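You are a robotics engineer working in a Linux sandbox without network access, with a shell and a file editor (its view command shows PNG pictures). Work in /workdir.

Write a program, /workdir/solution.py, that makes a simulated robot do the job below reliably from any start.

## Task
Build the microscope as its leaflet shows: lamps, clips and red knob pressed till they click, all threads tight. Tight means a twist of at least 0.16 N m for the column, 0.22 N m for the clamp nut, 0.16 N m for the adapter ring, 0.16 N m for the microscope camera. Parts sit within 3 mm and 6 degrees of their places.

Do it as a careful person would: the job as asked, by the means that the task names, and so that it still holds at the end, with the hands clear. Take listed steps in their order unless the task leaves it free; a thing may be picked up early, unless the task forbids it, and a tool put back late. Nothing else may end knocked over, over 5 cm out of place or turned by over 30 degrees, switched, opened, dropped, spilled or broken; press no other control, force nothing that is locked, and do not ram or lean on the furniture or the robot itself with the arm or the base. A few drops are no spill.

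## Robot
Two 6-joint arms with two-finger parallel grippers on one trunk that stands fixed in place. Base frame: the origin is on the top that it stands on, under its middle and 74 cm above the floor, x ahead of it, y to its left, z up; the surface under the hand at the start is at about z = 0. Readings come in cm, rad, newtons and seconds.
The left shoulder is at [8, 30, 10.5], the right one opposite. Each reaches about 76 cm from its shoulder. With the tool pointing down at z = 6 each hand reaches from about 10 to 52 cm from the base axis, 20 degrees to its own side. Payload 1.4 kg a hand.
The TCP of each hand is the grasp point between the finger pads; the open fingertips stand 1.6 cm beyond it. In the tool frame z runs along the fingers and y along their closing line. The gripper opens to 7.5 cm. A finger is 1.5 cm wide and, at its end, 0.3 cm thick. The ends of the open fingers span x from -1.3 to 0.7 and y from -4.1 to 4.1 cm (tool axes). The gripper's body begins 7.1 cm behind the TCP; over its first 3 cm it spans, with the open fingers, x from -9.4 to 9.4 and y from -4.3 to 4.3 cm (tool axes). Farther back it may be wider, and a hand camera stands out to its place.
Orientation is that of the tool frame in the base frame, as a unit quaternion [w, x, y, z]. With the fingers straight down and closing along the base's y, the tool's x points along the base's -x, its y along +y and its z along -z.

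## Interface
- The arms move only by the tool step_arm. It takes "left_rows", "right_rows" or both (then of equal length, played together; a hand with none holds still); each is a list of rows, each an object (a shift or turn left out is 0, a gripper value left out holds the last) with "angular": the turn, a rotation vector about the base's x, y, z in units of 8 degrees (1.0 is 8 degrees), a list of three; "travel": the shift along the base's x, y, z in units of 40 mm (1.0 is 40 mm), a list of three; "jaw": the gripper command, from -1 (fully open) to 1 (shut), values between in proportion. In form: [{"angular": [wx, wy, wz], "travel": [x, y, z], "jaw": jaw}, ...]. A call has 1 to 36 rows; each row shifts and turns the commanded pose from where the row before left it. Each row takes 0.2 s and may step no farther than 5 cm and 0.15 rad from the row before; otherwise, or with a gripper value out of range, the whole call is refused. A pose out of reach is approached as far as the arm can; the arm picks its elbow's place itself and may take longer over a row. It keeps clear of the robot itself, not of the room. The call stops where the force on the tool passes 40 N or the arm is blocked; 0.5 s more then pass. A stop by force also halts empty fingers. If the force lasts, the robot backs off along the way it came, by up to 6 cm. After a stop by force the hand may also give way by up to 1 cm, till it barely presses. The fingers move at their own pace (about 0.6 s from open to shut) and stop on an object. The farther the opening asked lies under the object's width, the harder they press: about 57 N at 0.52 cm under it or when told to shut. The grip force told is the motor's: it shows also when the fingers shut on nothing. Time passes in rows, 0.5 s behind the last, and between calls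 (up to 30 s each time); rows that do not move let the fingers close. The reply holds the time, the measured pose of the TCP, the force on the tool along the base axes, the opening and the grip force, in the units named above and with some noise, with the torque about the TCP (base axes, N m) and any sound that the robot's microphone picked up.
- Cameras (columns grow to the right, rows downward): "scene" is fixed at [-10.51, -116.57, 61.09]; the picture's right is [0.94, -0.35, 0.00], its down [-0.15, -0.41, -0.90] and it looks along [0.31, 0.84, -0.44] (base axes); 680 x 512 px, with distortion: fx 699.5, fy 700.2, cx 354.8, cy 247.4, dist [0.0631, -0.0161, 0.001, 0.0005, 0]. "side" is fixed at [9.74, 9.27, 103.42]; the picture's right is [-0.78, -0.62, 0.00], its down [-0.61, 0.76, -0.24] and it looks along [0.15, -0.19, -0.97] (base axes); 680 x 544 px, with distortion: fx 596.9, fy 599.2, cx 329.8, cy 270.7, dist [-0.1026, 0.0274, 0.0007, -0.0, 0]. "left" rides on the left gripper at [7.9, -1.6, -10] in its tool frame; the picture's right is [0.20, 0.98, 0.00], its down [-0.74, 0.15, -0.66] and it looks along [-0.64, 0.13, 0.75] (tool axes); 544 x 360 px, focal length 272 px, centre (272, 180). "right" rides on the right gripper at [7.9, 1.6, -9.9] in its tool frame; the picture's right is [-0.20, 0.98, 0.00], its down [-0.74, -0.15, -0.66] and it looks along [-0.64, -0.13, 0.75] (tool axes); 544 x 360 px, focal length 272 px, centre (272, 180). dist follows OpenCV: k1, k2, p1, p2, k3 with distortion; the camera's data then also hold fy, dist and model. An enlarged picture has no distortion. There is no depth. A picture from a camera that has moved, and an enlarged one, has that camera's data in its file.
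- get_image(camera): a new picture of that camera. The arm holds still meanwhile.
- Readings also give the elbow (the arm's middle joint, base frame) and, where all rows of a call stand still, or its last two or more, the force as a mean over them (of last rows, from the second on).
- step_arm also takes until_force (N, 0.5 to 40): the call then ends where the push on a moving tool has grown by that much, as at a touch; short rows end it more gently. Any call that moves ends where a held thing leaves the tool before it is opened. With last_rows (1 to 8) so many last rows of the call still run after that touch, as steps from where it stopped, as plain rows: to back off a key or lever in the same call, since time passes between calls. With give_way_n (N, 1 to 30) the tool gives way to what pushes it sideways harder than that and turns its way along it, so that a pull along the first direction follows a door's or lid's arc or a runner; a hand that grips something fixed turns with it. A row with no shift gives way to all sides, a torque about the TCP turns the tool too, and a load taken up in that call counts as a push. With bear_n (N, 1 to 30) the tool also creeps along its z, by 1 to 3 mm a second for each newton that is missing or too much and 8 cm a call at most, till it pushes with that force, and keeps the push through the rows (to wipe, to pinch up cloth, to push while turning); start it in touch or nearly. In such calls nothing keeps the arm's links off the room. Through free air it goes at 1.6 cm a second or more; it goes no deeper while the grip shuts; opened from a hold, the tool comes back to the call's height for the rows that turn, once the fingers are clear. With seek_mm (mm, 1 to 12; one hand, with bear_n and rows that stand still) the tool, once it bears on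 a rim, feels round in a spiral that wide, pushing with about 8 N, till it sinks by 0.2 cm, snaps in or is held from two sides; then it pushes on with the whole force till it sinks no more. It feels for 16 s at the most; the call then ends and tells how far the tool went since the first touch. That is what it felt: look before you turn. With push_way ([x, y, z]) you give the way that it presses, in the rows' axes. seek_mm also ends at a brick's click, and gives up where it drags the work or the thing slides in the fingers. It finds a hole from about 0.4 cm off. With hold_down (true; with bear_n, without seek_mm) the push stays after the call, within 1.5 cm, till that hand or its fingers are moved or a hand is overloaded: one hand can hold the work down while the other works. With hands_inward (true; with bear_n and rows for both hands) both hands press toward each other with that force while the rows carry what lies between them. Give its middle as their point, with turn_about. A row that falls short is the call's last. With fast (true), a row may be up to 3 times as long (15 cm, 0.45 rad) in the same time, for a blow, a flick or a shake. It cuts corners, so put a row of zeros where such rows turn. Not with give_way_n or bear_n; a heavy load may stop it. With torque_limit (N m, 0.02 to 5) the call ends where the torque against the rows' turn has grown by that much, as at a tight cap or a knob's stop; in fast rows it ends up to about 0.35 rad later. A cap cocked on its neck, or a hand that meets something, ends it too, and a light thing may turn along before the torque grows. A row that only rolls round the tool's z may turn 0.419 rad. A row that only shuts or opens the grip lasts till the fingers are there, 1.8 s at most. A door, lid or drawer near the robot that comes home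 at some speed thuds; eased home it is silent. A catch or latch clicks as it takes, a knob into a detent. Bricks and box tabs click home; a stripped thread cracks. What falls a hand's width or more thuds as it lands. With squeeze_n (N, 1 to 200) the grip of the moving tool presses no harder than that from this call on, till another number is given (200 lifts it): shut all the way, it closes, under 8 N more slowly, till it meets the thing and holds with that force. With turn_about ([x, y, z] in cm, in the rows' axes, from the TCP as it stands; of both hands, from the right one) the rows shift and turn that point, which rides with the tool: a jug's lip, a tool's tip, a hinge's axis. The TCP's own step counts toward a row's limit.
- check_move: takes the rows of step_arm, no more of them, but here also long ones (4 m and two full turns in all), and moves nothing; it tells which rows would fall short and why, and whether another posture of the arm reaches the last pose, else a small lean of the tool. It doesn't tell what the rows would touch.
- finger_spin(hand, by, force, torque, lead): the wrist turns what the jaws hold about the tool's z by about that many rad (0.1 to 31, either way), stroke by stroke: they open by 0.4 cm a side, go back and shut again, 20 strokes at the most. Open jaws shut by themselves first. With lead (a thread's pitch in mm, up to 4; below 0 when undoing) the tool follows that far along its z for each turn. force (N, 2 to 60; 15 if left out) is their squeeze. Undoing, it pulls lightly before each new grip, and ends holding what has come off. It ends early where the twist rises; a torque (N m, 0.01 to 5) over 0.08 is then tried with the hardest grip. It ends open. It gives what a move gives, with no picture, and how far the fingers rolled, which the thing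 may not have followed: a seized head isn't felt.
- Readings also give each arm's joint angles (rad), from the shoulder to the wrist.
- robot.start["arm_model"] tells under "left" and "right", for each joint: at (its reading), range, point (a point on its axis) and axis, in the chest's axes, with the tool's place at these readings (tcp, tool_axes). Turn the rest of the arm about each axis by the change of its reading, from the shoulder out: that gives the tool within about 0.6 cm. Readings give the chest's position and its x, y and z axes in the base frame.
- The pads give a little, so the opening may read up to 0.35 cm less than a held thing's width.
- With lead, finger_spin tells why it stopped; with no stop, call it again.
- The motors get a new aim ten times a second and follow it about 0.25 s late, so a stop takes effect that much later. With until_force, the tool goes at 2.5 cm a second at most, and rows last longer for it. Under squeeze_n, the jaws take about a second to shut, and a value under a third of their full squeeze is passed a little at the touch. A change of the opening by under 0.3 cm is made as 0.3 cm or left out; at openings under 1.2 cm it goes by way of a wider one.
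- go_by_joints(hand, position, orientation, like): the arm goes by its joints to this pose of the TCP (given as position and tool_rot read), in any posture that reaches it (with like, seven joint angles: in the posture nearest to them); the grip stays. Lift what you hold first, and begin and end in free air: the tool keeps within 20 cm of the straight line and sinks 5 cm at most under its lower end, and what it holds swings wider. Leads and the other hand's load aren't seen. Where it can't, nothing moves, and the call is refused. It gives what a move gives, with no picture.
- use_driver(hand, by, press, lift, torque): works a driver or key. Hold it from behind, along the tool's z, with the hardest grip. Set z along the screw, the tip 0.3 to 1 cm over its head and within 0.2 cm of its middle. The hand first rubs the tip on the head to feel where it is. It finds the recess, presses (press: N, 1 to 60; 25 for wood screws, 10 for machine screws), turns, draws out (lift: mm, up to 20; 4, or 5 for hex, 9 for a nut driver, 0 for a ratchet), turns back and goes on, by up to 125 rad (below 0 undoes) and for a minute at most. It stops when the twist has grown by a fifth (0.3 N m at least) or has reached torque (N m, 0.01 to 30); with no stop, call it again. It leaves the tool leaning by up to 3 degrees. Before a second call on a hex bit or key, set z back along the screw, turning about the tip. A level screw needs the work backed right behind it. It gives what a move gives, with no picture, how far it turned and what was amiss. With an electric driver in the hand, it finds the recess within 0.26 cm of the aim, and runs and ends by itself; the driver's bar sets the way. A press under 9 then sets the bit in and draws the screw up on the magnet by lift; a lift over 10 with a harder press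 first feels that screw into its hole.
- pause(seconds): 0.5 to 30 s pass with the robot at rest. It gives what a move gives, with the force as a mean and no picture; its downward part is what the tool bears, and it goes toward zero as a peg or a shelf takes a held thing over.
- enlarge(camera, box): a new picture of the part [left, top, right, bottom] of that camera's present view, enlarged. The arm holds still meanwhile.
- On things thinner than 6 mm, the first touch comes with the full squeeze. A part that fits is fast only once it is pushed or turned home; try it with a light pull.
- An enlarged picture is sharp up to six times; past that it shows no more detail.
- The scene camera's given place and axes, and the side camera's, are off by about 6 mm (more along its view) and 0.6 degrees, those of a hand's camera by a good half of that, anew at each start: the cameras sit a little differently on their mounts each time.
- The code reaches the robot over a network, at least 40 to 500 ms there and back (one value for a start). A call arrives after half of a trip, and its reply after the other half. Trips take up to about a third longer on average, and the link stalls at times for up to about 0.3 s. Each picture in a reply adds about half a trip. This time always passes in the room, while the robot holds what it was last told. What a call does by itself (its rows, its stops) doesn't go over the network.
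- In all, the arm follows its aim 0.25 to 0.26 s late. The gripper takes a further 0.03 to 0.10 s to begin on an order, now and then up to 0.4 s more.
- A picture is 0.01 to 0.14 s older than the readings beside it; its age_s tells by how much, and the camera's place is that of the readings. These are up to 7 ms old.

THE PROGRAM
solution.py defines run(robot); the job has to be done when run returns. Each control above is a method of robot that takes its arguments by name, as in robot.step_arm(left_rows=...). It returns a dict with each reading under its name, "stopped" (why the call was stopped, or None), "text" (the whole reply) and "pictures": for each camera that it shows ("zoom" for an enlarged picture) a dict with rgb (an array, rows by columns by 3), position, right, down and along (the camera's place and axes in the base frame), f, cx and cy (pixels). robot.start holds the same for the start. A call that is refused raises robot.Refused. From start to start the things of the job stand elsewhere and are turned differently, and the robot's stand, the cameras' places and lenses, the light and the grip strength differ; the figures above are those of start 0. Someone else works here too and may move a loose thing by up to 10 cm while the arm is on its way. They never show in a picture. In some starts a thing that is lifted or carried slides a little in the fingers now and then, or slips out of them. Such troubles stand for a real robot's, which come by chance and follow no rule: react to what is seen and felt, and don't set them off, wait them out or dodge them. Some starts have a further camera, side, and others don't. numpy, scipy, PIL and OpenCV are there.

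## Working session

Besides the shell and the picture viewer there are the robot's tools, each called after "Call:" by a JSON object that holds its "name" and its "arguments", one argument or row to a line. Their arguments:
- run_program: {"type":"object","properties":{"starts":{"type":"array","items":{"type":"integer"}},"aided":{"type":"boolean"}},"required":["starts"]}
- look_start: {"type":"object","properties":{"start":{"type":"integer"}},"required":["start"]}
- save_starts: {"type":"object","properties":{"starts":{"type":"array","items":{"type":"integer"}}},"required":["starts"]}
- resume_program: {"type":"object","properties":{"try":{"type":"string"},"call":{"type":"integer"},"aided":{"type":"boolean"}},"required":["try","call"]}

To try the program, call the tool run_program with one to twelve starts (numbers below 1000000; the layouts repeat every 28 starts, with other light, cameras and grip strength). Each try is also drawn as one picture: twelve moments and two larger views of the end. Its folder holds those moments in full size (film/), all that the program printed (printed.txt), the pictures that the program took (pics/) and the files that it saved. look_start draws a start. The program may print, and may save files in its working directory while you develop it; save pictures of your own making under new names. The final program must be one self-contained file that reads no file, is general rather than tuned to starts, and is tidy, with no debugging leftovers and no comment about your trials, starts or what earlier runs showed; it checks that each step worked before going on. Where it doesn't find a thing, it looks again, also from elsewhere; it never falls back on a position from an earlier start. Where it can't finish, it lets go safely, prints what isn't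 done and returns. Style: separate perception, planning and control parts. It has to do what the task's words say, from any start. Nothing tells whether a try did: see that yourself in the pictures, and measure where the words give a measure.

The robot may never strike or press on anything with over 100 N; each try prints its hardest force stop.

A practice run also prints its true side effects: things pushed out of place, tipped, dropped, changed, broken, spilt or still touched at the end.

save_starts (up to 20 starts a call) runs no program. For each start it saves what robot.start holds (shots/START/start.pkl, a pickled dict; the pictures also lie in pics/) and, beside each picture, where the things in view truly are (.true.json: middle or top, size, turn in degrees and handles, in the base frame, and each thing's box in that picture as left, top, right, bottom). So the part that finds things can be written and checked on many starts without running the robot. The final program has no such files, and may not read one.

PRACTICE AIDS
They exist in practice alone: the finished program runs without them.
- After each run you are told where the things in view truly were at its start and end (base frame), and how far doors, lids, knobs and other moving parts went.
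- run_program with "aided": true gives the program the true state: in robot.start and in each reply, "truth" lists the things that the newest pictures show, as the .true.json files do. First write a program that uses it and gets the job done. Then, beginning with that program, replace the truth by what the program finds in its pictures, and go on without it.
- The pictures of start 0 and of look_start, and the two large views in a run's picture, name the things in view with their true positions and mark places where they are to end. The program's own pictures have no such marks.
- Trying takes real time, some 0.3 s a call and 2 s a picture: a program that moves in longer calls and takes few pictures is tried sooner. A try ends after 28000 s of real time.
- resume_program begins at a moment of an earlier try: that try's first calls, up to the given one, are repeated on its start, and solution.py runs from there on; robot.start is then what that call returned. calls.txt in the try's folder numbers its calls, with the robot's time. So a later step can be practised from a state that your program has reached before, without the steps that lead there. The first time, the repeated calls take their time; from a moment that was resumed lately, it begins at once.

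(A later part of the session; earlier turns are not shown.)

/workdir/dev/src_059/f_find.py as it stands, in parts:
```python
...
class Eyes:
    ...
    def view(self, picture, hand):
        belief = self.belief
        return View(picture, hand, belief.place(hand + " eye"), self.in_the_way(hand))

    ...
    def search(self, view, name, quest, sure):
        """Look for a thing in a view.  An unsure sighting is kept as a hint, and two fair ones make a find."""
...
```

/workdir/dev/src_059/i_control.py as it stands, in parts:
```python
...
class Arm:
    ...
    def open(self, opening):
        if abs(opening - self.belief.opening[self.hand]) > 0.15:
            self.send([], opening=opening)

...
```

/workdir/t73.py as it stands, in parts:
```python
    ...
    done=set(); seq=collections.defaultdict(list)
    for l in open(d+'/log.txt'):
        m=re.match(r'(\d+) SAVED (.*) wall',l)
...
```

Call:
{"name": "run_program", "arguments": {
  "starts": [124,125,126,127,128,129,130,131,132,133,134,135]
}}

```text
start 124: the program ran to its end; ended at 172 s after 91 calls; force stops 0; side effects: scope shelf is still touched; picture: runs/059_start124/film.png
truly, at the start (base frame, cm): microscope base middle [35.5, -6.1, 2.0], turned -92.0 degrees; stage plate middle [26.8, -38.7, 1.8], turned -94.0 degrees; collar middle [23.8, 18.1, 0.6], turned -102.0 degrees; lamp bracket middle [30.0, 8.2, 1.0], turned -94.0 degrees; ring light middle [44.4, -20.5, 1.1], turned -65.0 degrees; spacer tube middle [31.8, 15.4, 2.3], turned -81.0 degrees; focus arm middle [30.8, -21.3, 2.0], turned -90.0 degrees; screen bracket middle [43.5, 13.7, 0.9], turned -87.0 degrees; brass washer middle [29.0, -30.6, 1.7], turned -94.0 degrees; zoom lens middle [34.0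, 21.4, 4.8], turned -85.0 degrees; small monitor middle [42.2, -40.7, 4.4], turned -94.0 degrees; stage clip middle [35.2, -39.7, 1.9], turned -94.0 degrees; spot lamp middle [35.3, -30.0, 4.4], turned -94.0 degrees; stage clip middle [34.9, -44.2, 1.9], turned -94.0 degrees; spot lamp middle [35.0, -34.7, 4.4], turned -94.0 degrees; dimmer knob middle [37.0, 16.3, 0.9], turned -90.0 degrees
truly, at the end (base frame, cm): microscope base middle [35.5, -6.1, 2.0], turned -92.0 degrees; stage plate middle [26.8, -38.7, 1.8], turned -94.0 degrees; collar middle [23.8, 18.1, 0.6], turned -102.0 degrees; lamp bracket middle [30.0, 8.2, 1.0], turned -94.0 degrees; ring light middle [44.4, -20.5, 1.1], turned -65.0 degrees; spacer tube middle [31.8, 15.4, 2.3], turned -81.0 degrees; focus arm middle [30.8, -21.3, 2.0], turned -90.0 degrees; screen bracket middle [44.0, 13.6, 2.2], turned -83.0 degrees; brass washer middle [29.0, -30.6, 1.7], turned -94.0 degrees; zoom lens middle [34.0, 21.4, 4.8], turned -85.0 degrees; small monitor middle [42.2, -40.7, 4.4], turned -94.0 degrees; stage clip middle [35.2, -39.7, 1.9], turned -94.0 degrees; spot lamp middle [35.3, -30.0, 4.4], turned -94.0 degrees; stage clip middle [34.9, -44.2, 1.9], turned -94.0 degrees; spot lamp middle [35.0, -34.7, 4.4], turned -94.0 degrees; dimmer knob middle [41.8, 3.5, 1.1], turned 25.0 degrees
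SKIPPED knob
CRASH 91 NoWay('no place to set the screen bracket down') ['s:<lambda>:51', 'm:build:19', 's:persisting:45', 'm:lay_down:264']

start 125: the program ran to its end; ended at 7380 s after 1038 calls; force stops 0; side effects: none; picture: runs/059_start125/film.png
truly, at the start (base frame, cm): microscope base middle [29.3, -8.0, 2.0], turned -86.0 degrees; stage plate middle [28.9, -39.1, 1.8], turned -85.0 degrees; collar middle [14.2, 6.8, 0.6], turned -76.0 degrees; lamp bracket middle [31.6, 6.6, 1.0], turned -87.0 degrees; ring light middle [46.0, -21.0, 1.1], turned -97.0 degrees; spacer tube middle [27.7, 15.0, 2.3], turned -72.0 degrees; focus arm middle [29.6, -21.2, 2.0], turned -90.0 degrees; screen bracket middle [46.3, 3.7, 0.9], turned -98.0 degrees; brass washer middle [29.8, -30.8, 1.7], turned -85.0 degrees; zoom lens middle [37.7, 27.0, 4.8], turned -107.0 degrees; small monitor middle [44.3, -38.9, 4.4], turned -85.0 degrees; stage clip middle [37.3, -39.0, 1.9], turned -85.0 degrees; spot lamp middle [36.0, -29.3, 4.4], turned -85.0 degrees; stage clip middle [37.6, -43.4, 1.9], turned -85.0 degrees; spot lamp middle [36.4, -34.0, 4.4], turned -85.0 degrees; dimmer knob middle [33.3, 14.8, 0.9], turned -80.0 degrees
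truly, at the end (base frame, cm): microscope base middle [29.3, -8.0, 2.0], turned -86.0 degrees; stage plate middle [26.9, -8.1, 2.3], turned 23.0 degrees; collar middle [14.2, 6.8, 0.6], turned -76.0 degrees; lamp bracket middle [31.6, 6.6, 1.0], turned -87.0 degrees; ring light middle [46.0, -21.0, 1.1], turned -97.0 degrees; spacer tube middle [27.7, 15.0, 2.3], turned -72.0 degrees; focus arm middle [29.6, -21.2, 2.0], turned -90.0 degrees; screen bracket middle [46.3, 3.7, 0.9], turned -98.0 degrees; brass washer middle [29.8, -30.8, 1.7], turned -85.0 degrees; zoom lens middle [37.7, 27.0, 4.8], turned -107.0 degrees; small monitor middle [44.3, -38.9, 4.4], turned -85.0 degrees; stage clip middle [39.5, -36.6, 1.3], turned 143.0 degrees; spot lamp middle [36.0, -29.3, 4.4], turned -85.0 degrees; stage clip middle [37.6, -43.4, 1.9], turned -85.0 degrees; spot lamp middle [36.4, -34.0, 4.4], turned -85.0 degrees; dimmer knob middle [21.2, -14.3, 3.2], turned -59.0 degrees
CRASH 1038 RuntimeError('cut off') ['s:<lambda>:51', 'm:build:19', 's:persisting:41', 'm:persist:254', 's:keep6:49', 'd:keep:32']

start 126: the program ran to its end; ended at 5214 s after 2095 calls; force stops 0; side effects: none; picture: runs/059_start126/film.png
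truly, at the start (base frame, cm): microscope base middle [35.4, -6.3, 2.0], turned -86.0 degrees; stage plate middle [32.4, -37.7, 1.8], turned -93.0 degrees; collar middle [13.1, 2.8, 0.6], turned -61.0 degrees; lamp bracket middle [29.3, 8.9, 1.0], turned -92.0 degrees; ring light middle [44.2, -20.0, 1.1], turned -97.0 degrees; spacer tube middle [31.3, 15.6, 2.3], turned -86.0 degrees; focus arm middle [30.7, -21.3, 2.0], turned -89.0 degrees; screen bracket middle [45.0, 17.0, 0.9], turned -107.0 degrees; brass washer middle [34.4, -29.6, 1.7], turned -93.0 degrees; zoom lens middle [31.4, 23.4, 4.8], turned -85.0 degrees; small monitor middle [47.7, -39.4, 4.4], turned -93.0 degrees; stage clip middle [40.7, -38.6, 1.9], turned -93.0 degrees; spot lamp middle [40.7, -28.9, 4.4], turned -93.0 degrees; stage clip middle [40.5, -43.1, 1.9], turned -93.0 degrees; spot lamp middle [40.5, -33.6, 4.4], turned -93.0 degrees; dimmer knob middle [37.2, 17.4, 0.9], turned -96.0 degrees
truly, at the end (base frame, cm): microscope base middle [35.4, -6.3, 2.0], turned -86.0 degrees; stage plate middle [32.9, -6.5, 2.3], turned 22.0 degrees; collar middle [42.9, -5.9, 8.2], turned -114.0 degrees; lamp bracket middle [37.1, -6.2, 9.8], turned -87.0 degrees; ring light middle [32.9, -6.4, 10.2], turned -99.0 degrees; spacer tube middle [42.9, -5.9, 13.0], turned -138.0 degrees; focus arm middle [37.5, -6.2, 17.3], turned -87.0 degrees; screen bracket middle [43.4, -12.7, 20.2], turned -86.0 degrees; brass washer middle [42.9, -5.8, 21.0], turned -86.0 degrees; zoom lens middle [32.9, -6.5, 17.0], turned -5.0 degrees; small monitor middle [67.4, -36.8, 0.7], turned -174.0 degrees; stage clip middle [35.3, -4.1, 3.1], turned -87.0 degrees; spot lamp middle [38.1, -0.3, 5.6],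 turned -87.0 degrees; stage clip middle [35.5, -8.5, 3.1], turned -86.0 degrees; spot lamp middle [38.8, -11.9, 5.6], turned -87.0 degrees; dimmer knob middle [27.3, -12.6, 3.2], turned -75.0 degrees
CRASH 2095 RuntimeError('cut off') ['s:<lambda>:51', 'm:build:19', 's:persisting:41', 'm:persist:254', 's:keep6:49', 'd:keep:32']

start 127: the program ran to its end; ended at 2645 s after 1593 calls; force stops 0; side effects: none; picture: runs/059_start127/film.png
truly, at the start (base frame, cm): microscope base middle [31.6, -10.4, 2.0], turned -90.0 degrees; stage plate middle [18.5, -46.4, 1.8], turned -78.0 degrees; collar middle [19.9, 11.2, 0.6], turned -103.0 degrees; lamp bracket middle [24.8, 3.7, 1.0], turned -92.0 degrees; ring light middle [38.4, -26.7, 1.1], turned -86.0 degrees; spacer tube middle [13.7, -1.0, 2.3], turned -124.0 degrees; focus arm middle [20.4, -24.8, 2.0], turned -108.0 degrees; screen bracket middle [39.2, 7.9, 0.9], turned -88.0 degrees; brass washer middle [18.3, -38.0, 1.7], turned -78.0 degrees; zoom lens middle [26.3, 17.8, 4.8], turned -77.0 degrees; small monitor middle [33.7, -44.1, 4.4], turned -78.0 degrees; stage clip middle [26.8, -45.1, 1.9], turned -78.0 degrees; spot lamp middle [24.3, -35.7, 4.4], turned -78.0 degrees; stage clip middle [27.7, -49.5, 1.9], turned -78.0 degrees; spot lamp middle [25.3, -40.3, 4.4], turned -78.0 degrees; dimmer knob middle [33.9, 12.5, 0.9], turned -108.0 degrees
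truly, at the end (base frame, cm): microscope base middle [31.5, -10.9, 2.0], turned -92.0 degrees; stage plate middle [29.0, -10.8, 2.3], turned -8.0 degrees; collar middle [39.0, -11.2, 8.2], turned -101.0 degrees; lamp bracket middle [33.2, -10.6, 9.8], turned -95.0 degrees; ring light middle [29.0, -10.2, 10.2], turned -137.0 degrees; spacer tube middle [39.0, -11.2, 13.0], turned -56.0 degrees; focus arm middle [33.6, -10.7, 17.3], turned -95.0 degrees; screen bracket middle [38.5, -18.0, 20.2], turned -95.0 degrees; brass washer middle [24.6, -25.7, 0.2], turned -169.0 degrees; zoom lens middle [29.0, -10.4, 17.0], turned -76.0 degrees; small monitor middle [38.2, -20.6, 23.5], turned -95.0 degrees; stage clip middle [31.6, -8.7, 3.1], turned -92.0 degrees; spot lamp middle [34.8, -5.2, 5.6], turned -92.0 degrees; stage clip middle [31.4, -13.1, 3.1], turned -92.0 degrees; spot lamp middle [34.3, -16.8, 5.6], turned -93.0 degrees; dimmer knob middle [22.8, -16.3, 3.2], turned -44.0 degrees
SKIPPED washer

start 128: the program ran to its end; ended at 2587 s after 1357 calls; force stops 0; side effects: none; picture: runs/059_start128/film.png
truly, at the start (base frame, cm): microscope base middle [36.2, -8.0, 2.0], turned -87.0 degrees; stage plate middle [19.7, -42.5, 1.8], turned -91.0 degrees; collar middle [12.5, 5.8, 0.6], turned -91.0 degrees; lamp bracket middle [31.1, 7.1, 1.0], turned -80.0 degrees; ring light middle [37.6, -26.1, 1.1], turned -84.0 degrees; spacer tube middle [30.3, 15.4, 2.3], turned -127.0 degrees; focus arm middle [25.2, -24.0, 2.0], turned -77.0 degrees; screen bracket middle [44.1, 11.7, 0.9], turned -91.0 degrees; brass washer middle [21.5, -34.4, 1.7], turned -91.0 degrees; zoom lens middle [33.9, 23.5, 4.8], turned -76.0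 degrees; small monitor middle [35.0, -43.9, 4.4], turned -91.0 degrees; stage clip middle [28.0, -43.2, 1.9], turned -91.0 degrees; spot lamp middle [27.8, -33.5, 4.4], turned -91.0 degrees; stage clip middle [27.9, -47.7, 1.9], turned -91.0 degrees; spot lamp middle [27.7, -38.2, 4.4], turned -91.0 degrees; dimmer knob middle [38.3, 16.0, 0.9], turned -94.0 degrees
truly, at the end (base frame, cm): microscope base middle [36.2, -8.1, 2.0], turned -87.0 degrees; stage plate middle [33.8, -8.2, 2.3], turned -28.0 degrees; collar middle [43.7, -7.6, 8.2], turned -144.0 degrees; lamp bracket middle [37.9, -7.8, 9.8], turned -88.0 degrees; ring light middle [33.7, -8.0, 10.1], turned 12.0 degrees; spacer tube middle [43.7, -7.6, 13.0], turned -154.0 degrees; focus arm middle [38.3, -7.9, 17.2], turned -88.0 degrees; screen bracket middle [44.0, -14.5, 20.2], turned -88.0 degrees; brass washer middle [43.7, -7.6, 21.0], turned -150.0 degrees; zoom lens middle [33.8, -8.0, 17.0], turned -92.0 degrees; small monitor middle [44.0, -17.0, 23.5], turned -88.0 degrees; stage clip middle [36.1, -5.9, 3.1], turned -86.0 degrees; spot lamp middle [38.9, -2.1, 5.6], turned -86.0 degrees; spot lamp middle [39.6, -13.7, 5.6], turned -87.0 degrees; dimmer knob middle [28.1, -14.4, 3.2], turned -156.0 degrees; column middle [43.7, -7.6, 12.6], turned -62.0 degrees

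start 129: the program ran to its end; ended at 2039 s after 1264 calls; force stops 0; side effects: none; picture: runs/059_start129/film.png
truly, at the start (base frame, cm): microscope base middle [30.4, -7.2, 2.0], turned -86.0 degrees; stage plate middle [27.9, -39.9, 1.8], turned -80.0 degrees; collar middle [15.4, 3.3, 0.6], turned -80.0 degrees; lamp bracket middle [29.3, 7.8, 1.0], turned -89.0 degrees; ring light middle [43.3, -20.2, 1.1], turned -90.0 degrees; spacer tube middle [28.0, 18.0, 2.3], turned -72.0 degrees; focus arm middle [29.1, -20.4, 2.0], turned -90.0 degrees; screen bracket middle [46.1, 9.4, 0.9], turned -90.0 degrees; brass washer middle [28.1, -31.6, 1.7], turned -80.0 degrees; zoom lens middle [41.6, 26.4, 4.8], turned -87.0 degrees; small monitor middle [43.2, -38.3, 4.4], turned -80.0 degrees; stage clip middle [36.2, -39.0, 1.9], turned -80.0 degrees; spot lamp middle [34.1, -29.5, 4.4], turned -80.0 degrees; stage clip middle [37.0, -43.4, 1.9], turned -80.0 degrees; spot lamp middle [34.9, -34.1, 4.4], turned -80.0 degrees; dimmer knob middle [36.3, 15.4, 0.9], turned -77.0 degrees
truly, at the end (base frame, cm): microscope base middle [30.5, -7.2, 2.0], turned -86.0 degrees; stage plate middle [28.0, -7.4, 2.3], turned 58.0 degrees; collar middle [38.0, -6.7, 8.2], turned -54.0 degrees; lamp bracket middle [32.2, -7.2, 9.8], turned -86.0 degrees; ring light middle [28.0, -7.5, 10.1], turned -56.0 degrees; spacer tube middle [38.0, -6.7, 13.0], turned -110.0 degrees; focus arm middle [32.6, -7.1, 17.2], turned -86.0 degrees; screen bracket middle [38.5, -13.5, 20.2], turned -85.0 degrees; brass washer middle [38.0, -6.7, 21.0], turned -31.0 degrees; zoom lens middle [28.0, -7.4, 17.0], turned -97.0 degrees; small monitor middle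 [38.7, -16.1, 23.5], turned -86.0 degrees; stage clip middle [30.3, -5.0, 3.1], turned -86.0 degrees; spot lamp middle [33.1, -1.2, 5.6], turned -86.0 degrees; stage clip middle [30.6, -9.5, 3.1], turned -85.0 degrees; spot lamp middle [33.9, -12.8, 5.6], turned -87.0 degrees; dimmer knob middle [22.4, -13.6, 3.2], turned 161.0 degrees

start 130: the program ran to its end; ended at 996 s after 638 calls; force stops 0; side effects: none; picture: runs/059_start130/film.png
truly, at the start (base frame, cm): microscope base middle [33.9, -7.3, 2.0], turned -87.0 degrees; stage plate middle [31.4, -38.2, 1.8], turned -98.0 degrees; collar middle [18.0, 10.4, 0.6], turned -103.0 degrees; lamp bracket middle [30.1, 8.2, 1.0], turned -83.0 degrees; ring light middle [44.1, -20.8, 1.1], turned -91.0 degrees; spacer tube middle [30.4, 15.8, 2.3], turned -104.0 degrees; focus arm middle [28.4, -21.0, 2.0], turned -91.0 degrees; screen bracket middle [45.7, 12.8, 0.9], turned -92.0 degrees; brass washer middle [34.1, -30.3, 1.7], turned -98.0 degrees; zoom lens middle [32.3, 23.0, 4.8], turned -107.0 degrees; small monitor middle [46.4, -41.4, 4.4], turned -98.0 degrees; stage clip middle [39.6, -39.9, 1.9], turned -98.0 degrees; spot lamp middle [40.5, -30.2, 4.4], turned -98.0 degrees; stage clip middle [38.9, -44.4, 1.9], turned -98.0 degrees; spot lamp middle [39.8, -34.9, 4.4], turned -98.0 degrees; dimmer knob middle [38.2, 17.4, 0.9], turned -120.0 degrees
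truly, at the end (base frame, cm): microscope base middle [33.9, -7.3, 2.0], turned -87.0 degrees; stage plate middle [31.4, -7.4, 2.3], turned 32.0 degrees; collar middle [41.4, -7.0, 8.2], turned 179.0 degrees; lamp bracket middle [35.6, -7.3, 9.7], turned -88.0 degrees; ring light middle [31.4, -7.5, 9.9], turned -144.0 degrees; spacer tube middle [41.4, -7.0, 13.1], turned -132.0 degrees; focus arm middle [36.0, -7.3, 17.3], turned -87.0 degrees; screen bracket middle [41.8, -13.8, 19.6], turned -87.0 degrees; brass washer middle [41.4, -7.0, 21.4], turned -87.0 degrees; zoom lens middle [32.3, 23.0, 4.8], turned -107.0 degrees; small monitor middle [46.4, -41.5, 4.4], turned -98.0 degrees; stage clip middle [33.8, -5.1, 3.1], turned -88.0 degrees; spot lamp middle [36.7, -1.4, 5.6], turned -88.0 degrees; stage clip middle [34.0, -9.5, 3.1], turned -88.0 degrees; spot lamp middle [37.2, -13.0, 5.6], turned -88.0 degrees; dimmer knob middle [25.7, -13.5, 3.2], turned 139.0 degrees
CRASH 638 RuntimeError('cut off') ['s:<lambda>:51', 'm:build:19', 's:persisting:41', 'm:persist:254', 's:keep6:49', 'd:keep:32']

start 131: the program ran to its end; ended at 4997 s after 2040 calls; force stops 0; side effects: none; picture: runs/059_start131/film.png
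truly, at the start (base frame, cm): microscope base middle [31.8, -10.8, 2.0], turned -88.0 degrees; stage plate middle [24.2, -46.3, 1.8], turned -93.0 degrees; collar middle [18.6, 10.4, 0.6], turned -113.0 degrees; lamp bracket middle [31.0, 2.8, 1.0], turned -92.0 degrees; ring light middle [42.5, -25.6, 1.1], turned -91.0 degrees; spacer tube middle [31.7, 13.4, 2.3], turned -106.0 degrees; focus arm middle [28.6, -25.0, 2.0], turned -95.0 degrees; screen bracket middle [44.9, 8.7, 0.9], turned -89.0 degrees; brass washer middle [26.2, -38.2, 1.7], turned -93.0 degrees; zoom lens middle [40.3, 21.6, 4.8], turned -107.0 degrees; small monitor middle [39.6, -48.0, 4.4], turned -93.0 degrees; stage clip middle [32.6, -47.2, 1.9], turned -93.0 degrees; spot lamp middle [32.6, -37.5, 4.4], turned -93.0 degrees; stage clip middle [32.4, -51.7, 1.9], turned -93.0 degrees; spot lamp middle [32.4, -42.2, 4.4], turned -93.0 degrees; dimmer knob middle [26.7, 12.3, 0.9], turned -77.0 degrees
truly, at the end (base frame, cm): microscope base middle [31.8, -10.8, 2.0], turned -88.0 degrees; stage plate middle [29.3, -10.9, 2.3], turned -76.0 degrees; collar middle [39.3, -10.5, 8.2], turned 148.0 degrees; lamp bracket middle [33.5, -10.7, 9.8], turned -89.0 degrees; ring light middle [29.3, -10.8, 10.2], turned -119.0 degrees; spacer tube middle [39.3, -10.5, 13.0], turned -140.0 degrees; focus arm middle [33.9, -10.7, 17.2], turned -88.0 degrees; screen bracket middle [39.5, -17.3, 20.2], turned -88.0 degrees; brass washer middle [39.3, -10.5, 21.0], turned -39.0 degrees; zoom lens middle [29.3, -10.9, 17.0], turned -93.0 degrees; small monitor middle [41.8, -39.3, 2.1], turned -82.0 degrees; stage clip middle [31.7, -8.6, 3.1], turned -88.0 degrees; spot lamp middle [34.6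, -4.9, 5.6], turned -88.0 degrees; stage clip middle [31.9, -13.0, 3.1], turned -88.0 degrees; spot lamp middle [35.1, -16.5, 5.6], turned -88.0 degrees; dimmer knob middle [23.6, -16.9, 3.2], turned -33.0 degrees
CRASH 2040 RuntimeError('cut off') ['s:<lambda>:51', 'm:build:19', 's:persisting:41', 'm:persist:254', 's:keep6:49', 'd:keep:32']

start 132: the program ran to its end; ended at 433 s after 177 calls; force stops 0; side effects: scope dimmer is still touched; picture: runs/059_start132/film.png
truly, at the start (base frame, cm): microscope base middle [29.7, -8.0, 2.0], turned -90.0 degrees; stage plate middle [22.6, -39.4, 1.8], turned -100.0 degrees; collar middle [25.5, 14.6, 0.6], turned -82.0 degrees; lamp bracket middle [31.6, 5.6, 1.0], turned -88.0 degrees; ring light middle [35.5, -21.2, 1.1], turned -91.0 degrees; spacer tube middle [30.7, 15.4, 2.3], turned -93.0 degrees; focus arm middle [22.3, -22.4, 2.0], turned -89.0 degrees; screen bracket middle [45.7, 14.2, 0.9], turned -95.0 degrees; brass washer middle [25.6, -31.6, 1.7], turned -100.0 degrees; zoom lens middle [38.2, 27.2, 4.8], turned -116.0 degrees; small monitor middle [37.6, -43.1, 4.4], turned -100.0 degrees; stage clip middle [30.7, -41.4, 1.9], turned -100.0 degrees; spot lamp middle [32.0, -31.8, 4.4], turned -100.0 degrees; stage clip middle [29.9, -45.8, 1.9], turned -100.0 degrees; spot lamp middle [31.2, -36.4, 4.4], turned -100.0 degrees; dimmer knob middle [37.2, 13.8, 0.9], turned -107.0 degrees
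truly, at the end (base frame, cm): microscope base middle [29.7, -8.0, 2.0], turned -90.0 degrees; stage plate middle [22.6, -39.4, 1.8], turned -100.0 degrees; collar middle [25.5, 14.6, 0.6], turned -82.0 degrees; lamp bracket middle [31.6, 5.6, 1.0], turned -88.0 degrees; ring light middle [35.5, -21.2, 1.1], turned -91.0 degrees; spacer tube middle [30.7, 15.4, 2.3], turned -93.0 degrees; focus arm middle [22.3, -22.4, 2.0], turned -89.0 degrees; screen bracket middle [45.7, 14.2, 0.9], turned -95.0 degrees; brass washer middle [25.6, -31.6, 1.7], turned -100.0 degrees; zoom lens middle [38.2, 27.2, 4.8], turned -116.0 degrees; small monitor middle [37.6, -43.1, 4.4], turned -100.0 degrees; stage clip middle [30.7, -41.4, 1.9], turned -100.0 degrees; spot lamp middle [32.0, -31.8, 4.4], turned -100.0 degrees; stage clip middle [29.9, -45.8, 1.9], turned -100.0 degrees; spot lamp middle [31.2, -36.4, 4.4], turned -100.0 degrees; dimmer knob middle [22.6, -13.2, 5.0], turned 126.0 degrees
CRASH 177 RuntimeError('cut off') ['s:<lambda>:51', 'm:build:19', 's:persisting:41', 'm:persist:254', 's:keep6:49', 'd:keep:32']

start 133: the program ran to its end; ended at 2711 s after 1297 calls; force stops 0; side effects: none; picture: runs/059_start133/film.png
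truly, at the start (base frame, cm): microscope base middle [29.7, -6.0, 2.0], turned -89.0 degrees; stage plate middle [28.1, -38.3, 1.8], turned -93.0 degrees; collar middle [13.7, 11.0, 0.6], turned -88.0 degrees; lamp bracket middle [28.6, 8.0, 1.0], turned -91.0 degrees; ring light middle [39.6, -19.4, 1.1], turned -81.0 degrees; spacer tube middle [28.8, 18.9, 2.3], turned -117.0 degrees; focus arm middle [21.3, -20.4, 2.0], turned -106.0 degrees; screen bracket middle [42.3, 17.4, 0.9], turned -80.0 degrees; brass washer middle [30.2, -30.2, 1.7], turned -93.0 degrees; zoom lens middle [35.1, 22.0, 4.8], turned -80.0 degrees; small monitor middle [43.4, -40.1, 4.4], turned -93.0 degrees; stage clip middle [36.4, -39.2, 1.9], turned -93.0 degrees; spot lamp middle [36.5, -29.5, 4.4], turned -93.0 degrees; stage clip middle [36.2, -43.7, 1.9], turned -93.0 degrees; spot lamp middle [36.3, -34.2, 4.4], turned -93.0 degrees; dimmer knob middle [36.5, 16.6, 0.9], turned -90.0 degrees
truly, at the end (base frame, cm): microscope base middle [29.7, -6.0, 2.0], turned -89.0 degrees; stage plate middle [27.2, -6.1, 2.3], turned 30.0 degrees; collar middle [37.2, -5.9, 8.2], turned -108.0 degrees; lamp bracket middle [31.4, -5.5, 9.8], turned -93.0 degrees; ring light middle [27.2, -5.2, 10.1], turned -52.0 degrees; spacer tube middle [37.2, -5.9, 13.0], turned -123.0 degrees; focus arm middle [31.7, -5.6, 17.2], turned -93.0 degrees; screen bracket middle [36.7, -12.7, 20.2], turned -94.0 degrees; brass washer middle [37.2, -5.9, 21.0], turned -66.0 degrees; zoom lens middle [27.2, -5.3, 16.9], turned -134.0 degrees; small monitor middle [36.5, -15.3, 23.4], turned -94.0 degrees; stage clip middle [29.6, -3.8, 3.1], turned -89.0 degrees; spot lamp middle [32.6, -0.1, 5.6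], turned -91.0 degrees; stage clip middle [29.7, -8.2, 3.1], turned -89.0 degrees; spot lamp middle [32.8, -11.7, 5.6], turned -89.0 degrees; dimmer knob middle [21.3, -11.9, 3.2], turned -118.0 degrees

start 134: the program ran to its end; ended at 2816 s after 1310 calls; force stops 0; side effects: none; picture: runs/059_start134/film.png
truly, at the start (base frame, cm): microscope base middle [29.2, -6.7, 2.0], turned -86.0 degrees; stage plate middle [23.7, -40.6, 1.8], turned -78.0 degrees; collar middle [12.6, 6.9, 0.6], turned -110.0 degrees; lamp bracket middle [31.5, 8.3, 1.0], turned -86.0 degrees; ring light middle [42.5, -20.5, 1.1], turned -89.0 degrees; spacer tube middle [24.2, 19.2, 2.3], turned -103.0 degrees; focus arm middle [29.5, -20.6, 2.0], turned -90.0 degrees; screen bracket middle [44.4, 15.5, 0.9], turned -89.0 degrees; brass washer middle [23.6, -32.2, 1.7], turned -78.0 degrees; zoom lens middle [36.2, 22.8, 4.8], turned -87.0 degrees; small monitor middle [39.0, -38.4, 4.4], turned -78.0 degrees; stage clip middle [32.0, -39.4, 1.9], turned -78.0 degrees; spot lamp middle [29.6, -30.0, 4.4], turned -78.0 degrees; stage clip middle [32.9, -43.8, 1.9], turned -78.0 degrees; spot lamp middle [30.5, -34.6, 4.4], turned -78.0 degrees; dimmer knob middle [31.1, 17.0, 0.9], turned -87.0 degrees
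truly, at the end (base frame, cm): microscope base middle [29.2, -6.7, 2.0], turned -86.0 degrees; stage plate middle [26.7, -6.8, 2.3], turned 81.0 degrees; collar middle [36.7, -6.2, 8.2], turned -168.0 degrees; lamp bracket middle [30.9, -6.6, 9.8], turned -86.0 degrees; ring light middle [26.7, -6.9, 10.1], turned -52.0 degrees; spacer tube middle [36.7, -6.2, 13.0], turned -54.0 degrees; focus arm middle [31.3, -6.5, 17.2], turned -86.0 degrees; screen bracket middle [37.3, -13.0, 20.2], turned -85.0 degrees; brass washer middle [36.7, -6.2, 21.0], turned 1.0 degrees; zoom lens middle [26.7, -6.8, 17.0], turned -112.0 degrees; small monitor middle [37.5, -15.6, 23.5], turned -85.0 degrees; stage clip middle [29.1, -4.5, 3.1], turned -86.0 degrees; spot lamp middle [31.9, -0.7, 5.6], turned -87.0 degrees; stage clip middle [29.3, -8.9, 3.1], turned -86.0 degrees; spot lamp middle [32.6, -12.2, 5.6], turned -87.0 degrees; dimmer knob middle [21.1, -13.0, 3.2], turned -174.0 degrees

start 135: the program ran to its end; ended at 2124 s after 1161 calls; force stops 0; side effects: none; picture: runs/059_start135/film.png
truly, at the start (base frame, cm): microscope base middle [31.1, -6.2, 2.0], turned -87.0 degrees; stage plate middle [22.4, -41.4, 1.8], turned -86.0 degrees; collar middle [16.8, 17.1, 0.6], turned -122.0 degrees; lamp bracket middle [29.7, 7.7, 1.0], turned -90.0 degrees; ring light middle [41.7, -22.3, 1.1], turned -114.0 degrees; spacer tube middle [30.1, 16.6, 2.3], turned -64.0 degrees; focus arm middle [23.2, -20.4, 2.0], turned -100.0 degrees; screen bracket middle [43.6, 14.3, 0.9], turned -90.0 degrees; brass washer middle [23.5, -33.2, 1.7], turned -86.0 degrees; zoom lens middle [38.5, 27.2, 4.8], turned -96.0 degrees; small monitor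 middle [37.9, -41.4, 4.4], turned -86.0 degrees; stage clip middle [30.8, -41.4, 1.9], turned -86.0 degrees; spot lamp middle [29.7, -31.7, 4.4], turned -86.0 degrees; stage clip middle [31.1, -45.9, 1.9], turned -86.0 degrees; spot lamp middle [30.1, -36.4, 4.4], turned -86.0 degrees; dimmer knob middle [35.2, 16.0, 0.9], turned -92.0 degrees
truly, at the end (base frame, cm): microscope base middle [31.1, -6.2, 2.0], turned -87.0 degrees; stage plate middle [28.6, -6.3, 2.3], turned 57.0 degrees; collar middle [38.6, -5.7, 8.2], turned 150.0 degrees; lamp bracket middle [32.8, -5.9, 9.8], turned -88.0 degrees; ring light middle [28.7, -6.0, 10.1], turned -120.0 degrees; spacer tube middle [38.6, -5.7, 13.0], turned -130.0 degrees; focus arm middle [33.2, -6.0, 17.2], turned -87.0 degrees; screen bracket middle [38.7, -12.6, 20.2], turned -89.0 degrees; brass washer middle [38.6, -5.7, 21.0], turned -3.0 degrees; zoom lens middle [28.6, -6.3, 17.0], turned -33.0 degrees; small monitor middle [38.8, -15.1, 23.5], turned -89.0 degrees; stage clip middle [31.0, -4.0, 3.1], turned -87.0 degrees; spot lamp middle [33.8, -0.2, 5.6], turned -86.0 degrees; stage clip middle [31.2, -8.3, 3.1], turned -87.0 degrees; spot lamp middle [34.5, -11.7, 5.6], turned -88.0 degrees; dimmer knob middle [23.0, -12.4, 3.2], turned 168.0 degrees
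```

```bash
cd /workdir && grep -H "AUDIT" runs/059_start*/log.txt | sed 's#runs/059_start##; s#/log.txt##' | cut -c1-190; grep -H "TROUBLE\|REDO\|MAKE ROOM\|mistaken\|DROPPED\|SKIPPED" runs/059_start*/log.txt | sed 's#runs/059_start##; s#/log.txt##' | cut -c1-140
```

```text
127:1543 AUDIT nut 0:-0.22 0.2:0.23 1.6:0.24 2.5:0.26 3.4:0.48 4.5:0.42 5.5:0.47 7.0:0.34 7.8:0.75
127:1552 AUDIT nut again 0:-0.0 0.3:0.25 1.1:0.39 2.3:0.55 3.1:0.5 4.7:0.63
127:1563 AUDIT arms [-2.38 -2.33 -2.76] eased 0.00
127:1585 AUDIT camera 0:0.04 0.3:0.29 1.2:0.44 2.2:0.59
128:1315 AUDIT nut 0:0.01 0.1:0.08 1.4:0.14 1.9:0.59
128:1321 AUDIT nut again 0:-0.04 0.3:0.1 0.4:0.62
128:1329 AUDIT arms [-0.27 -0.3  -0.46] eased 0.00
128:1349 AUDIT camera 0:0.03 0.4:0.39 1.0:0.53
129:1219 AUDIT nut 0:0.04 0.5:0.06 1.5:0.09 3.1:0.13 4.6:0.08 5.1:0.48 5.6:0.58
129:1226 AUDIT nut again 0:0.02 0.3:0.12 0.6:0.46 1.3:0.63
129:1234 AUDIT arms [-0.65 -1.05 -1.3 ] eased 0.92
129:1256 AUDIT camera 0:-0.35 0.5:0.28 1.1:0.35 1.9:0.51
133:1268 AUDIT nut 0:-0.01 0.5:0.04 1.5:0.14 2.9:0.3 3.9:0.28 5.5:0.3 6.3:0.39 6.8:0.64
133:1274 AUDIT nut again 0:0.0 0.2:0.27 0.5:0.65
133:1282 AUDIT arms [-3.68 -3.94 -3.88] eased 4.82
133:1291 AUDIT failed camera no way to take the lens
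134:1258 AUDIT nut 0:0.02 0.2:0.02 1.2:0.12 2.5:0.13 3.4:0.14 4.9:0.29 5.0:0.58
134:1267 AUDIT nut again 0:-0.09 0.2:0.2 0.6:0.43 1.7:0.42 2.4:0.46 3.9:0.47
134:1279 AUDIT arms [-1.32 -1.87 -1.35] eased 0.00
134:1302 AUDIT camera 0:-0.24 0.2:0.06 0.9:0.29 1.9:0.43 2.4:0.6
135:1116 AUDIT nut 0:-0.05 0.4:0.06 1.3:0.11 3.2:0.13 4.3:0.08 5.4:0.17 6.6:0.29 7.3:0.58
135:1125 AUDIT nut again 0:-0.11 0.3:0.07 0.4:0.36 1.7:0.49 2.7:0.5 3.8:0.63
135:1132 AUDIT arms [-2.08 -2.61 -2.85] eased 3.00
135:1153 AUDIT camera 0:-0.22 0.4:0.27 0.7:0.41 1.3:0.62
124:49 DROPPED knob [36.99  6.7   4.34]
124:49 TROUBLE practice drop
124:62 TROUBLE no way to take the knob
124:66 MAKE ROOM knob screen bracket
124:78 TROUBLE no place to set the screen bracket down
124:82 TROUBLE no place to set the screen bracket down
124:86 TROUBLE no place to set the screen bracket down
124:90 TROUBLE no place to set the screen bracket down
124:90 SKIPPED knob cut off
125:116 DROPPED clip 1 [ 40.58 -34.29  16.62]
125:116 TROUBLE practice drop
125:608 TROUBLE the clip 1 is not to be made out
125:1038 TROUBLE the clip 1 is not to be made out
126:1130 DROPPED monitor [ 54.33 -30.76  17.77]
126:1130 TROUBLE practice drop
126:1454 TROUBLE the monitor is not to be made out
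126:1797 TROUBLE the monitor is not to be made out
126:2095 TROUBLE the monitor is not to be made out
127:180 TROUBLE no way to take the lamp 1
127:184 TROUBLE no way to take the lamp 1
127:188 MAKE ROOM lamp 1 column
127:389 TROUBLE the right hand doesn't get to its hold
127:395 TROUBLE the camera is not where it should be
127:504 TROUBLE the right arm was stopped on its way: the arm would meet the robot's body
127:660 DROPPED washer [ 30.16 -33.86  13.53]
127:660 TROUBLE practice drop
127:669 TROUBLE no way to take the washer
127:673 MAKE ROOM washer monitor
127:710 TROUBLE no hold in which the washer can be put home
127:713 TROUBLE no hold in which the washer can be put home
127:716 TROUBLE no hold in which the washer can be put home
127:719 TROUBLE no hold in which the washer can be put home
127:719 SKIPPED washer cut off
127:1274 TROUBLE no way to take the lamp bracket
127:1402 TROUBLE the screen bracket is not where it should be
127:1452 TROUBLE the lamp bracket is not where it should be
128:477 DROPPED ring light [ 42.11 -28.4   17.78]
128:477 TROUBLE practice drop
128:591 TROUBLE the nut is not where it should be
129:525 DROPPED screen bracket [45.46 13.39 16.03]
129:525 TROUBLE practice drop
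129:1117 TROUBLE the monitor is not where it should be
130:385 TROUBLE the lamp bracket is not where it should be
130:609 DROPPED nut [39.25 30.32 13.29]
130:609 TROUBLE practice drop
130:622 TROUBLE no way to take the nut
130:626 MAKE ROOM nut None
130:626 TROUBLE no way to take the nut
130:630 MAKE ROOM nut None
130:630 TROUBLE no way to take the nut
130:634 MAKE ROOM nut None
130:634 TROUBLE no way to take the nut
130:638 MAKE ROOM nut None
130:638 TROUBLE no way to take the nut
131:333 TROUBLE the spacer is not where it should be
131:593 TROUBLE no free path for the right arm
131:1087 DROPPED monitor [ 37.51 -39.52   6.6 ]
131:1087 TROUBLE practice drop
131:1258 TROUBLE the monitor is not to be made out
131:1505 TROUBLE the monitor is not to be made out
131:1730 TROUBLE the monitor is not where it should be
131:2040 TROUBLE the monitor is not to be made out
132:126 TROUBLE the knob is not where it should be
132:165 TROUBLE no hold in which the knob can be put home
132:168 TROUBLE no hold in which the knob can be put home
132:171 TROUBLE no hold in which the knob can be put home
132:174 TROUBLE no hold in which the knob can be put home
132:177 TROUBLE no hold in which the knob can be put home
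133:62 TROUBLE the base is not where it should be
133:420 TROUBLE the spacer is not where it should be
133:889 DROPPED camera [27.68 18.57 13.41]
133:889 TROUBLE practice drop
134:59 DROPPED knob [31.49  9.55  3.66]
134:59 TROUBLE practice drop
135:1005 TROUBLE no way to take the focus arm
```

```bash
cd /workdir
for s in 127 128 129 134 135 133; do echo "== $s"; python - <<E
import re
L=[l.rstrip() for l in open('runs/059_start$s/log.txt') if 'fit ' not in l]
i=[k for k,l in enumerate(L) if 'TURN nut' in l][0]; j=[k for k,l in enumerate(L) if 'SAVED nut' in l][0]
print(L[i]); T=[l.split() for l in L[i:j] if ' turn ' in l]
print(' '.join('%s:%s(%s)'%(t[2].split('.')[0],t[3],t[-2]) for t in T[-14:]))
print(' | '.join(re.sub(r' \[0\.\d+ +0\.\d+.*\]$','',l) for l in L[j:] if re.search('ARMS|SWING',l)))
E
done
```

```text
== 127
789 TURN nut left 56.00 90.00 0.50
30:0.08(-0.08) 30:0.02(-0.08) 30:0.07(-0.12) 30:0.07(-0.12) 30:0.05(-0.12) 30:0.06(-0.16) 30:-0.01(-0.16) 30:0.11(-0.16) 30:0.25(-0.19) 25:0.16(-0.21) 30:0.25(-0.25) 25:0.28(-0.25) 30:0.42(-0.26) 25:0.78(-0.26)
1197 ARMS [-3.69 -0.98  0.13] | 1201 ARMS [-3.7  -1.    0.54] | 1221 ARMS [-3.84 -0.92] | 1221 SWING focus arm 0.00 | 1274 ARMS [-3.46 -0.38] | 1274 SWING lamp bracket 0.00 | 1285 ARMS [-3.45 -0.42  0.88] | 1289 ARMS [-3.35 -0.34  0.87] | 1313 ARMS [-3.35 -0.32] | 1315 ARMS [-2.78 -0.07] | 1315 SWING lamp bracket 0.00 | 1397 ARMS [ 6.71  1.5  -1.46] [0.92 2.02 2.24] | 1402 ARMS [ 6.71  1.5  -1.46] [0.92 2.02 2.24] | 1417 ARMS [11.96  1.51 13.06] [0.2  2.24 0.54] | 1421 ARMS [11.98  1.07 13.02] | 1449 ARMS [11.92 -0.24] [2.24 0.22] | 1452 ARMS [11.92 -0.15] [2.24 0.19] | 1467 ARMS [-0.55  0.22  0.5 ] | 1471 ARMS [-0.61  0.24  0.61] | 1521 ARMS [-0.69  0.08  0.14] | 1527 ARMS [-0.73 -0.04  0.35] | 1559 ARMS [-3.02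 -2.43 -2.61] | 1563 ARMS [-3.11 -2.37 -2.42]
== 128
751 TURN nut left 63.00 90.00 0.50
30:0.05(0.10) 30:0.06(0.10) 30:0.11(0.10) 30:0.10(0.10) 30:0.11(0.10) 30:0.08(0.10) 30:0.12(0.09) 30:0.13(0.09) 30:0.12(0.09) 30:0.18(-0.08) 30:0.14(-0.08) 30:0.19(-0.08) 30:0.44(0.04) 25:0.45(0.03)
1116 ARMS [1.31 0.71 1.48] | 1120 ARMS [1.3  0.63 2.59] | 1149 ARMS [-0.16 -2.28] | 1149 SWING focus arm 0.00 | 1183 ARMS [ 1.45 -0.07] | 1183 SWING lamp bracket 0.00 | 1227 ARMS [-0.51  0.33  0.16] | 1231 ARMS [-0.42  0.32  0.68] | 1284 ARMS [-0.9  -0.31  0.22] | 1287 ARMS [-0.88 -0.5  -0.59] | 1291 ARMS [-0.91 -0.5  -0.16] | 1300 ARMS [-1.01 -0.58 -0.5 ] | 1304 ARMS [-0.99 -0.55 -0.31] | 1329 ARMS [-1.26 -0.85 -0.77]
== 129
652 TURN nut left 63.00 120.00 0.50
120:0.02(0.30) 120:0.03(0.25) 120:0.02(0.18) 120:0.02(0.17) 30:0.06(0.12) 30:0.01(0.12) 30:0.12(0.12) 30:0.03(0.12) 30:0.07(0.12) 30:0.18(0.12) 30:0.15(0.12) 30:0.11(0.12) 30:0.47(0.10) 25:0.50(0.11)
990 ARMS [ 0.4  -1.85 -0.96] | 994 ARMS [ 0.3  -1.79 -0.92] | 1019 ARMS [ 0.23 -1.36] | 1019 SWING focus arm 0.00 | 1075 ARMS [1.42 0.02] | 1075 SWING lamp bracket 0.00 | 1108 ARMS [-0.04 -1.08 -0.32] | 1112 ARMS [ 0.07 -0.73 -0.06] | 1183 ARMS [ 1.71 -0.21  0.46] | 1187 ARMS [ 1.42 -0.11  0.51] | 1191 ARMS [ 0.31 -0.18  0.15] | 1195 ARMS [ 0.38 -0.05  0.35] | 1201 ARMS [ 0.16 -0.16  0.32] | 1205 ARMS [ 0.27 -0.09  0.34] | 1234 ARMS [-0.38 -1.15 -0.96]
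== 134
730 TURN nut left 56.00 120.00 0.50
30:0.08(0.13) 30:0.03(0.13) 30:0.09(0.13) 30:0.09(0.10) 30:0.09(0.10) 30:0.05(0.10) 30:-0.10(0.10) 30:0.06(0.08) 30:0.17(0.08) 30:0.17(0.08) 30:0.05(0.08) 30:0.11(0.05) 30:0.67(0.05) 25:0.25(0.07)
1063 ARMS [ 0.96 -0.52  1.82] | 1067 ARMS [ 1.04 -0.47  2.09] | 1091 ARMS [-0.14 -2.28] | 1091 SWING focus arm 0.00 | 1127 ARMS [1.8  0.15] | 1127 SWING lamp bracket 0.00 | 1164 ARMS [-0.95 -1.    0.03] | 1168 ARMS [-0.82 -0.96  0.51] | 1224 ARMS [-0.98 -0.98  1.18] | 1226 ARMS [-0.93 -0.95  1.32] | 1230 ARMS [-0.84 -0.86  1.12] | 1239 ARMS [-0.72 -0.86  0.58] | 1243 ARMS [-0.66 -0.79  0.6 ] | 1275 ARMS [-2.07 -2.71 -0.65] | 1279 ARMS [-1.98 -2.67 -0.75]
== 135
626 TURN nut left 56.00 114.00 0.50
28:0.06(0.10) 28:0.12(0.10) 28:0.01(0.10) 28:0.09(0.10) 28:0.09(0.10) 28:0.05(0.10) 28:0.11(0.10) 28:0.12(0.10) 28:0.14(0.08) 28:0.10(0.08) 28:0.14(0.08) 28:0.07(0.08) 28:0.52(0.07) 25:0.60(0.07)
962 ARMS [-1.32 -0.47 -3.17] | 966 ARMS [-1.4  -0.68 -3.  ] | 1005 ARMS [-0.13  0.89] | 1005 SWING focus arm 0.00 | 1016 ARMS [-0.18  0.97 -0.79] | 1020 ARMS [-0.13  1.01 -0.8 ] | 1089 ARMS [-0.29  0.94 -0.12] | 1091 ARMS [-0.21  1.03 -0.17] | 1095 ARMS [-0.18  1.   -0.23] | 1101 ARMS [-0.12  1.1  -0.51] | 1132 ARMS [-2.2  -1.51 -3.37]
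== 133
680 TURN nut left 56.00 114.00 0.50
28:-0.01(0.11) 28:0.03(0.11) 28:0.09(0.09) 28:0.06(0.09) 28:0.04(0.09) 28:0.02(0.09) 28:0.10(0.07) 28:0.09(0.07) 28:0.12(0.07) 28:0.09(0.07) 28:0.14(0.06) 28:0.13(0.06) 28:0.42(0.06) 25:0.50(0.08)
1069 ARMS [-3.66 -2.21 -4.81] | 1073 ARMS [-3.79 -2.31 -4.82] | 1096 ARMS [-1.33  1.24] | 1096 SWING focus arm 0.00 | 1133 ARMS [-1.98 -0.17] | 1133 SWING lamp bracket 0.00 | 1167 ARMS [-0.7  -0.26 -1.18] | 1171 ARMS [-0.62 -0.15 -1.05] | 1231 ARMS [-0.35  0.18 -0.6 ] | 1235 ARMS [-0.36  0.18 -0.6 ] | 1239 ARMS [ 0.97  0.12 -1.2 ] | 1243 ARMS [ 0.38  0.14 -1.05] | 1249 ARMS [-0.39 -0.2  -0.45] | 1253 ARMS [-0.35 -0.16 -0.46] | 1282 ARMS [-4.02 -4.1  -4.34]
```

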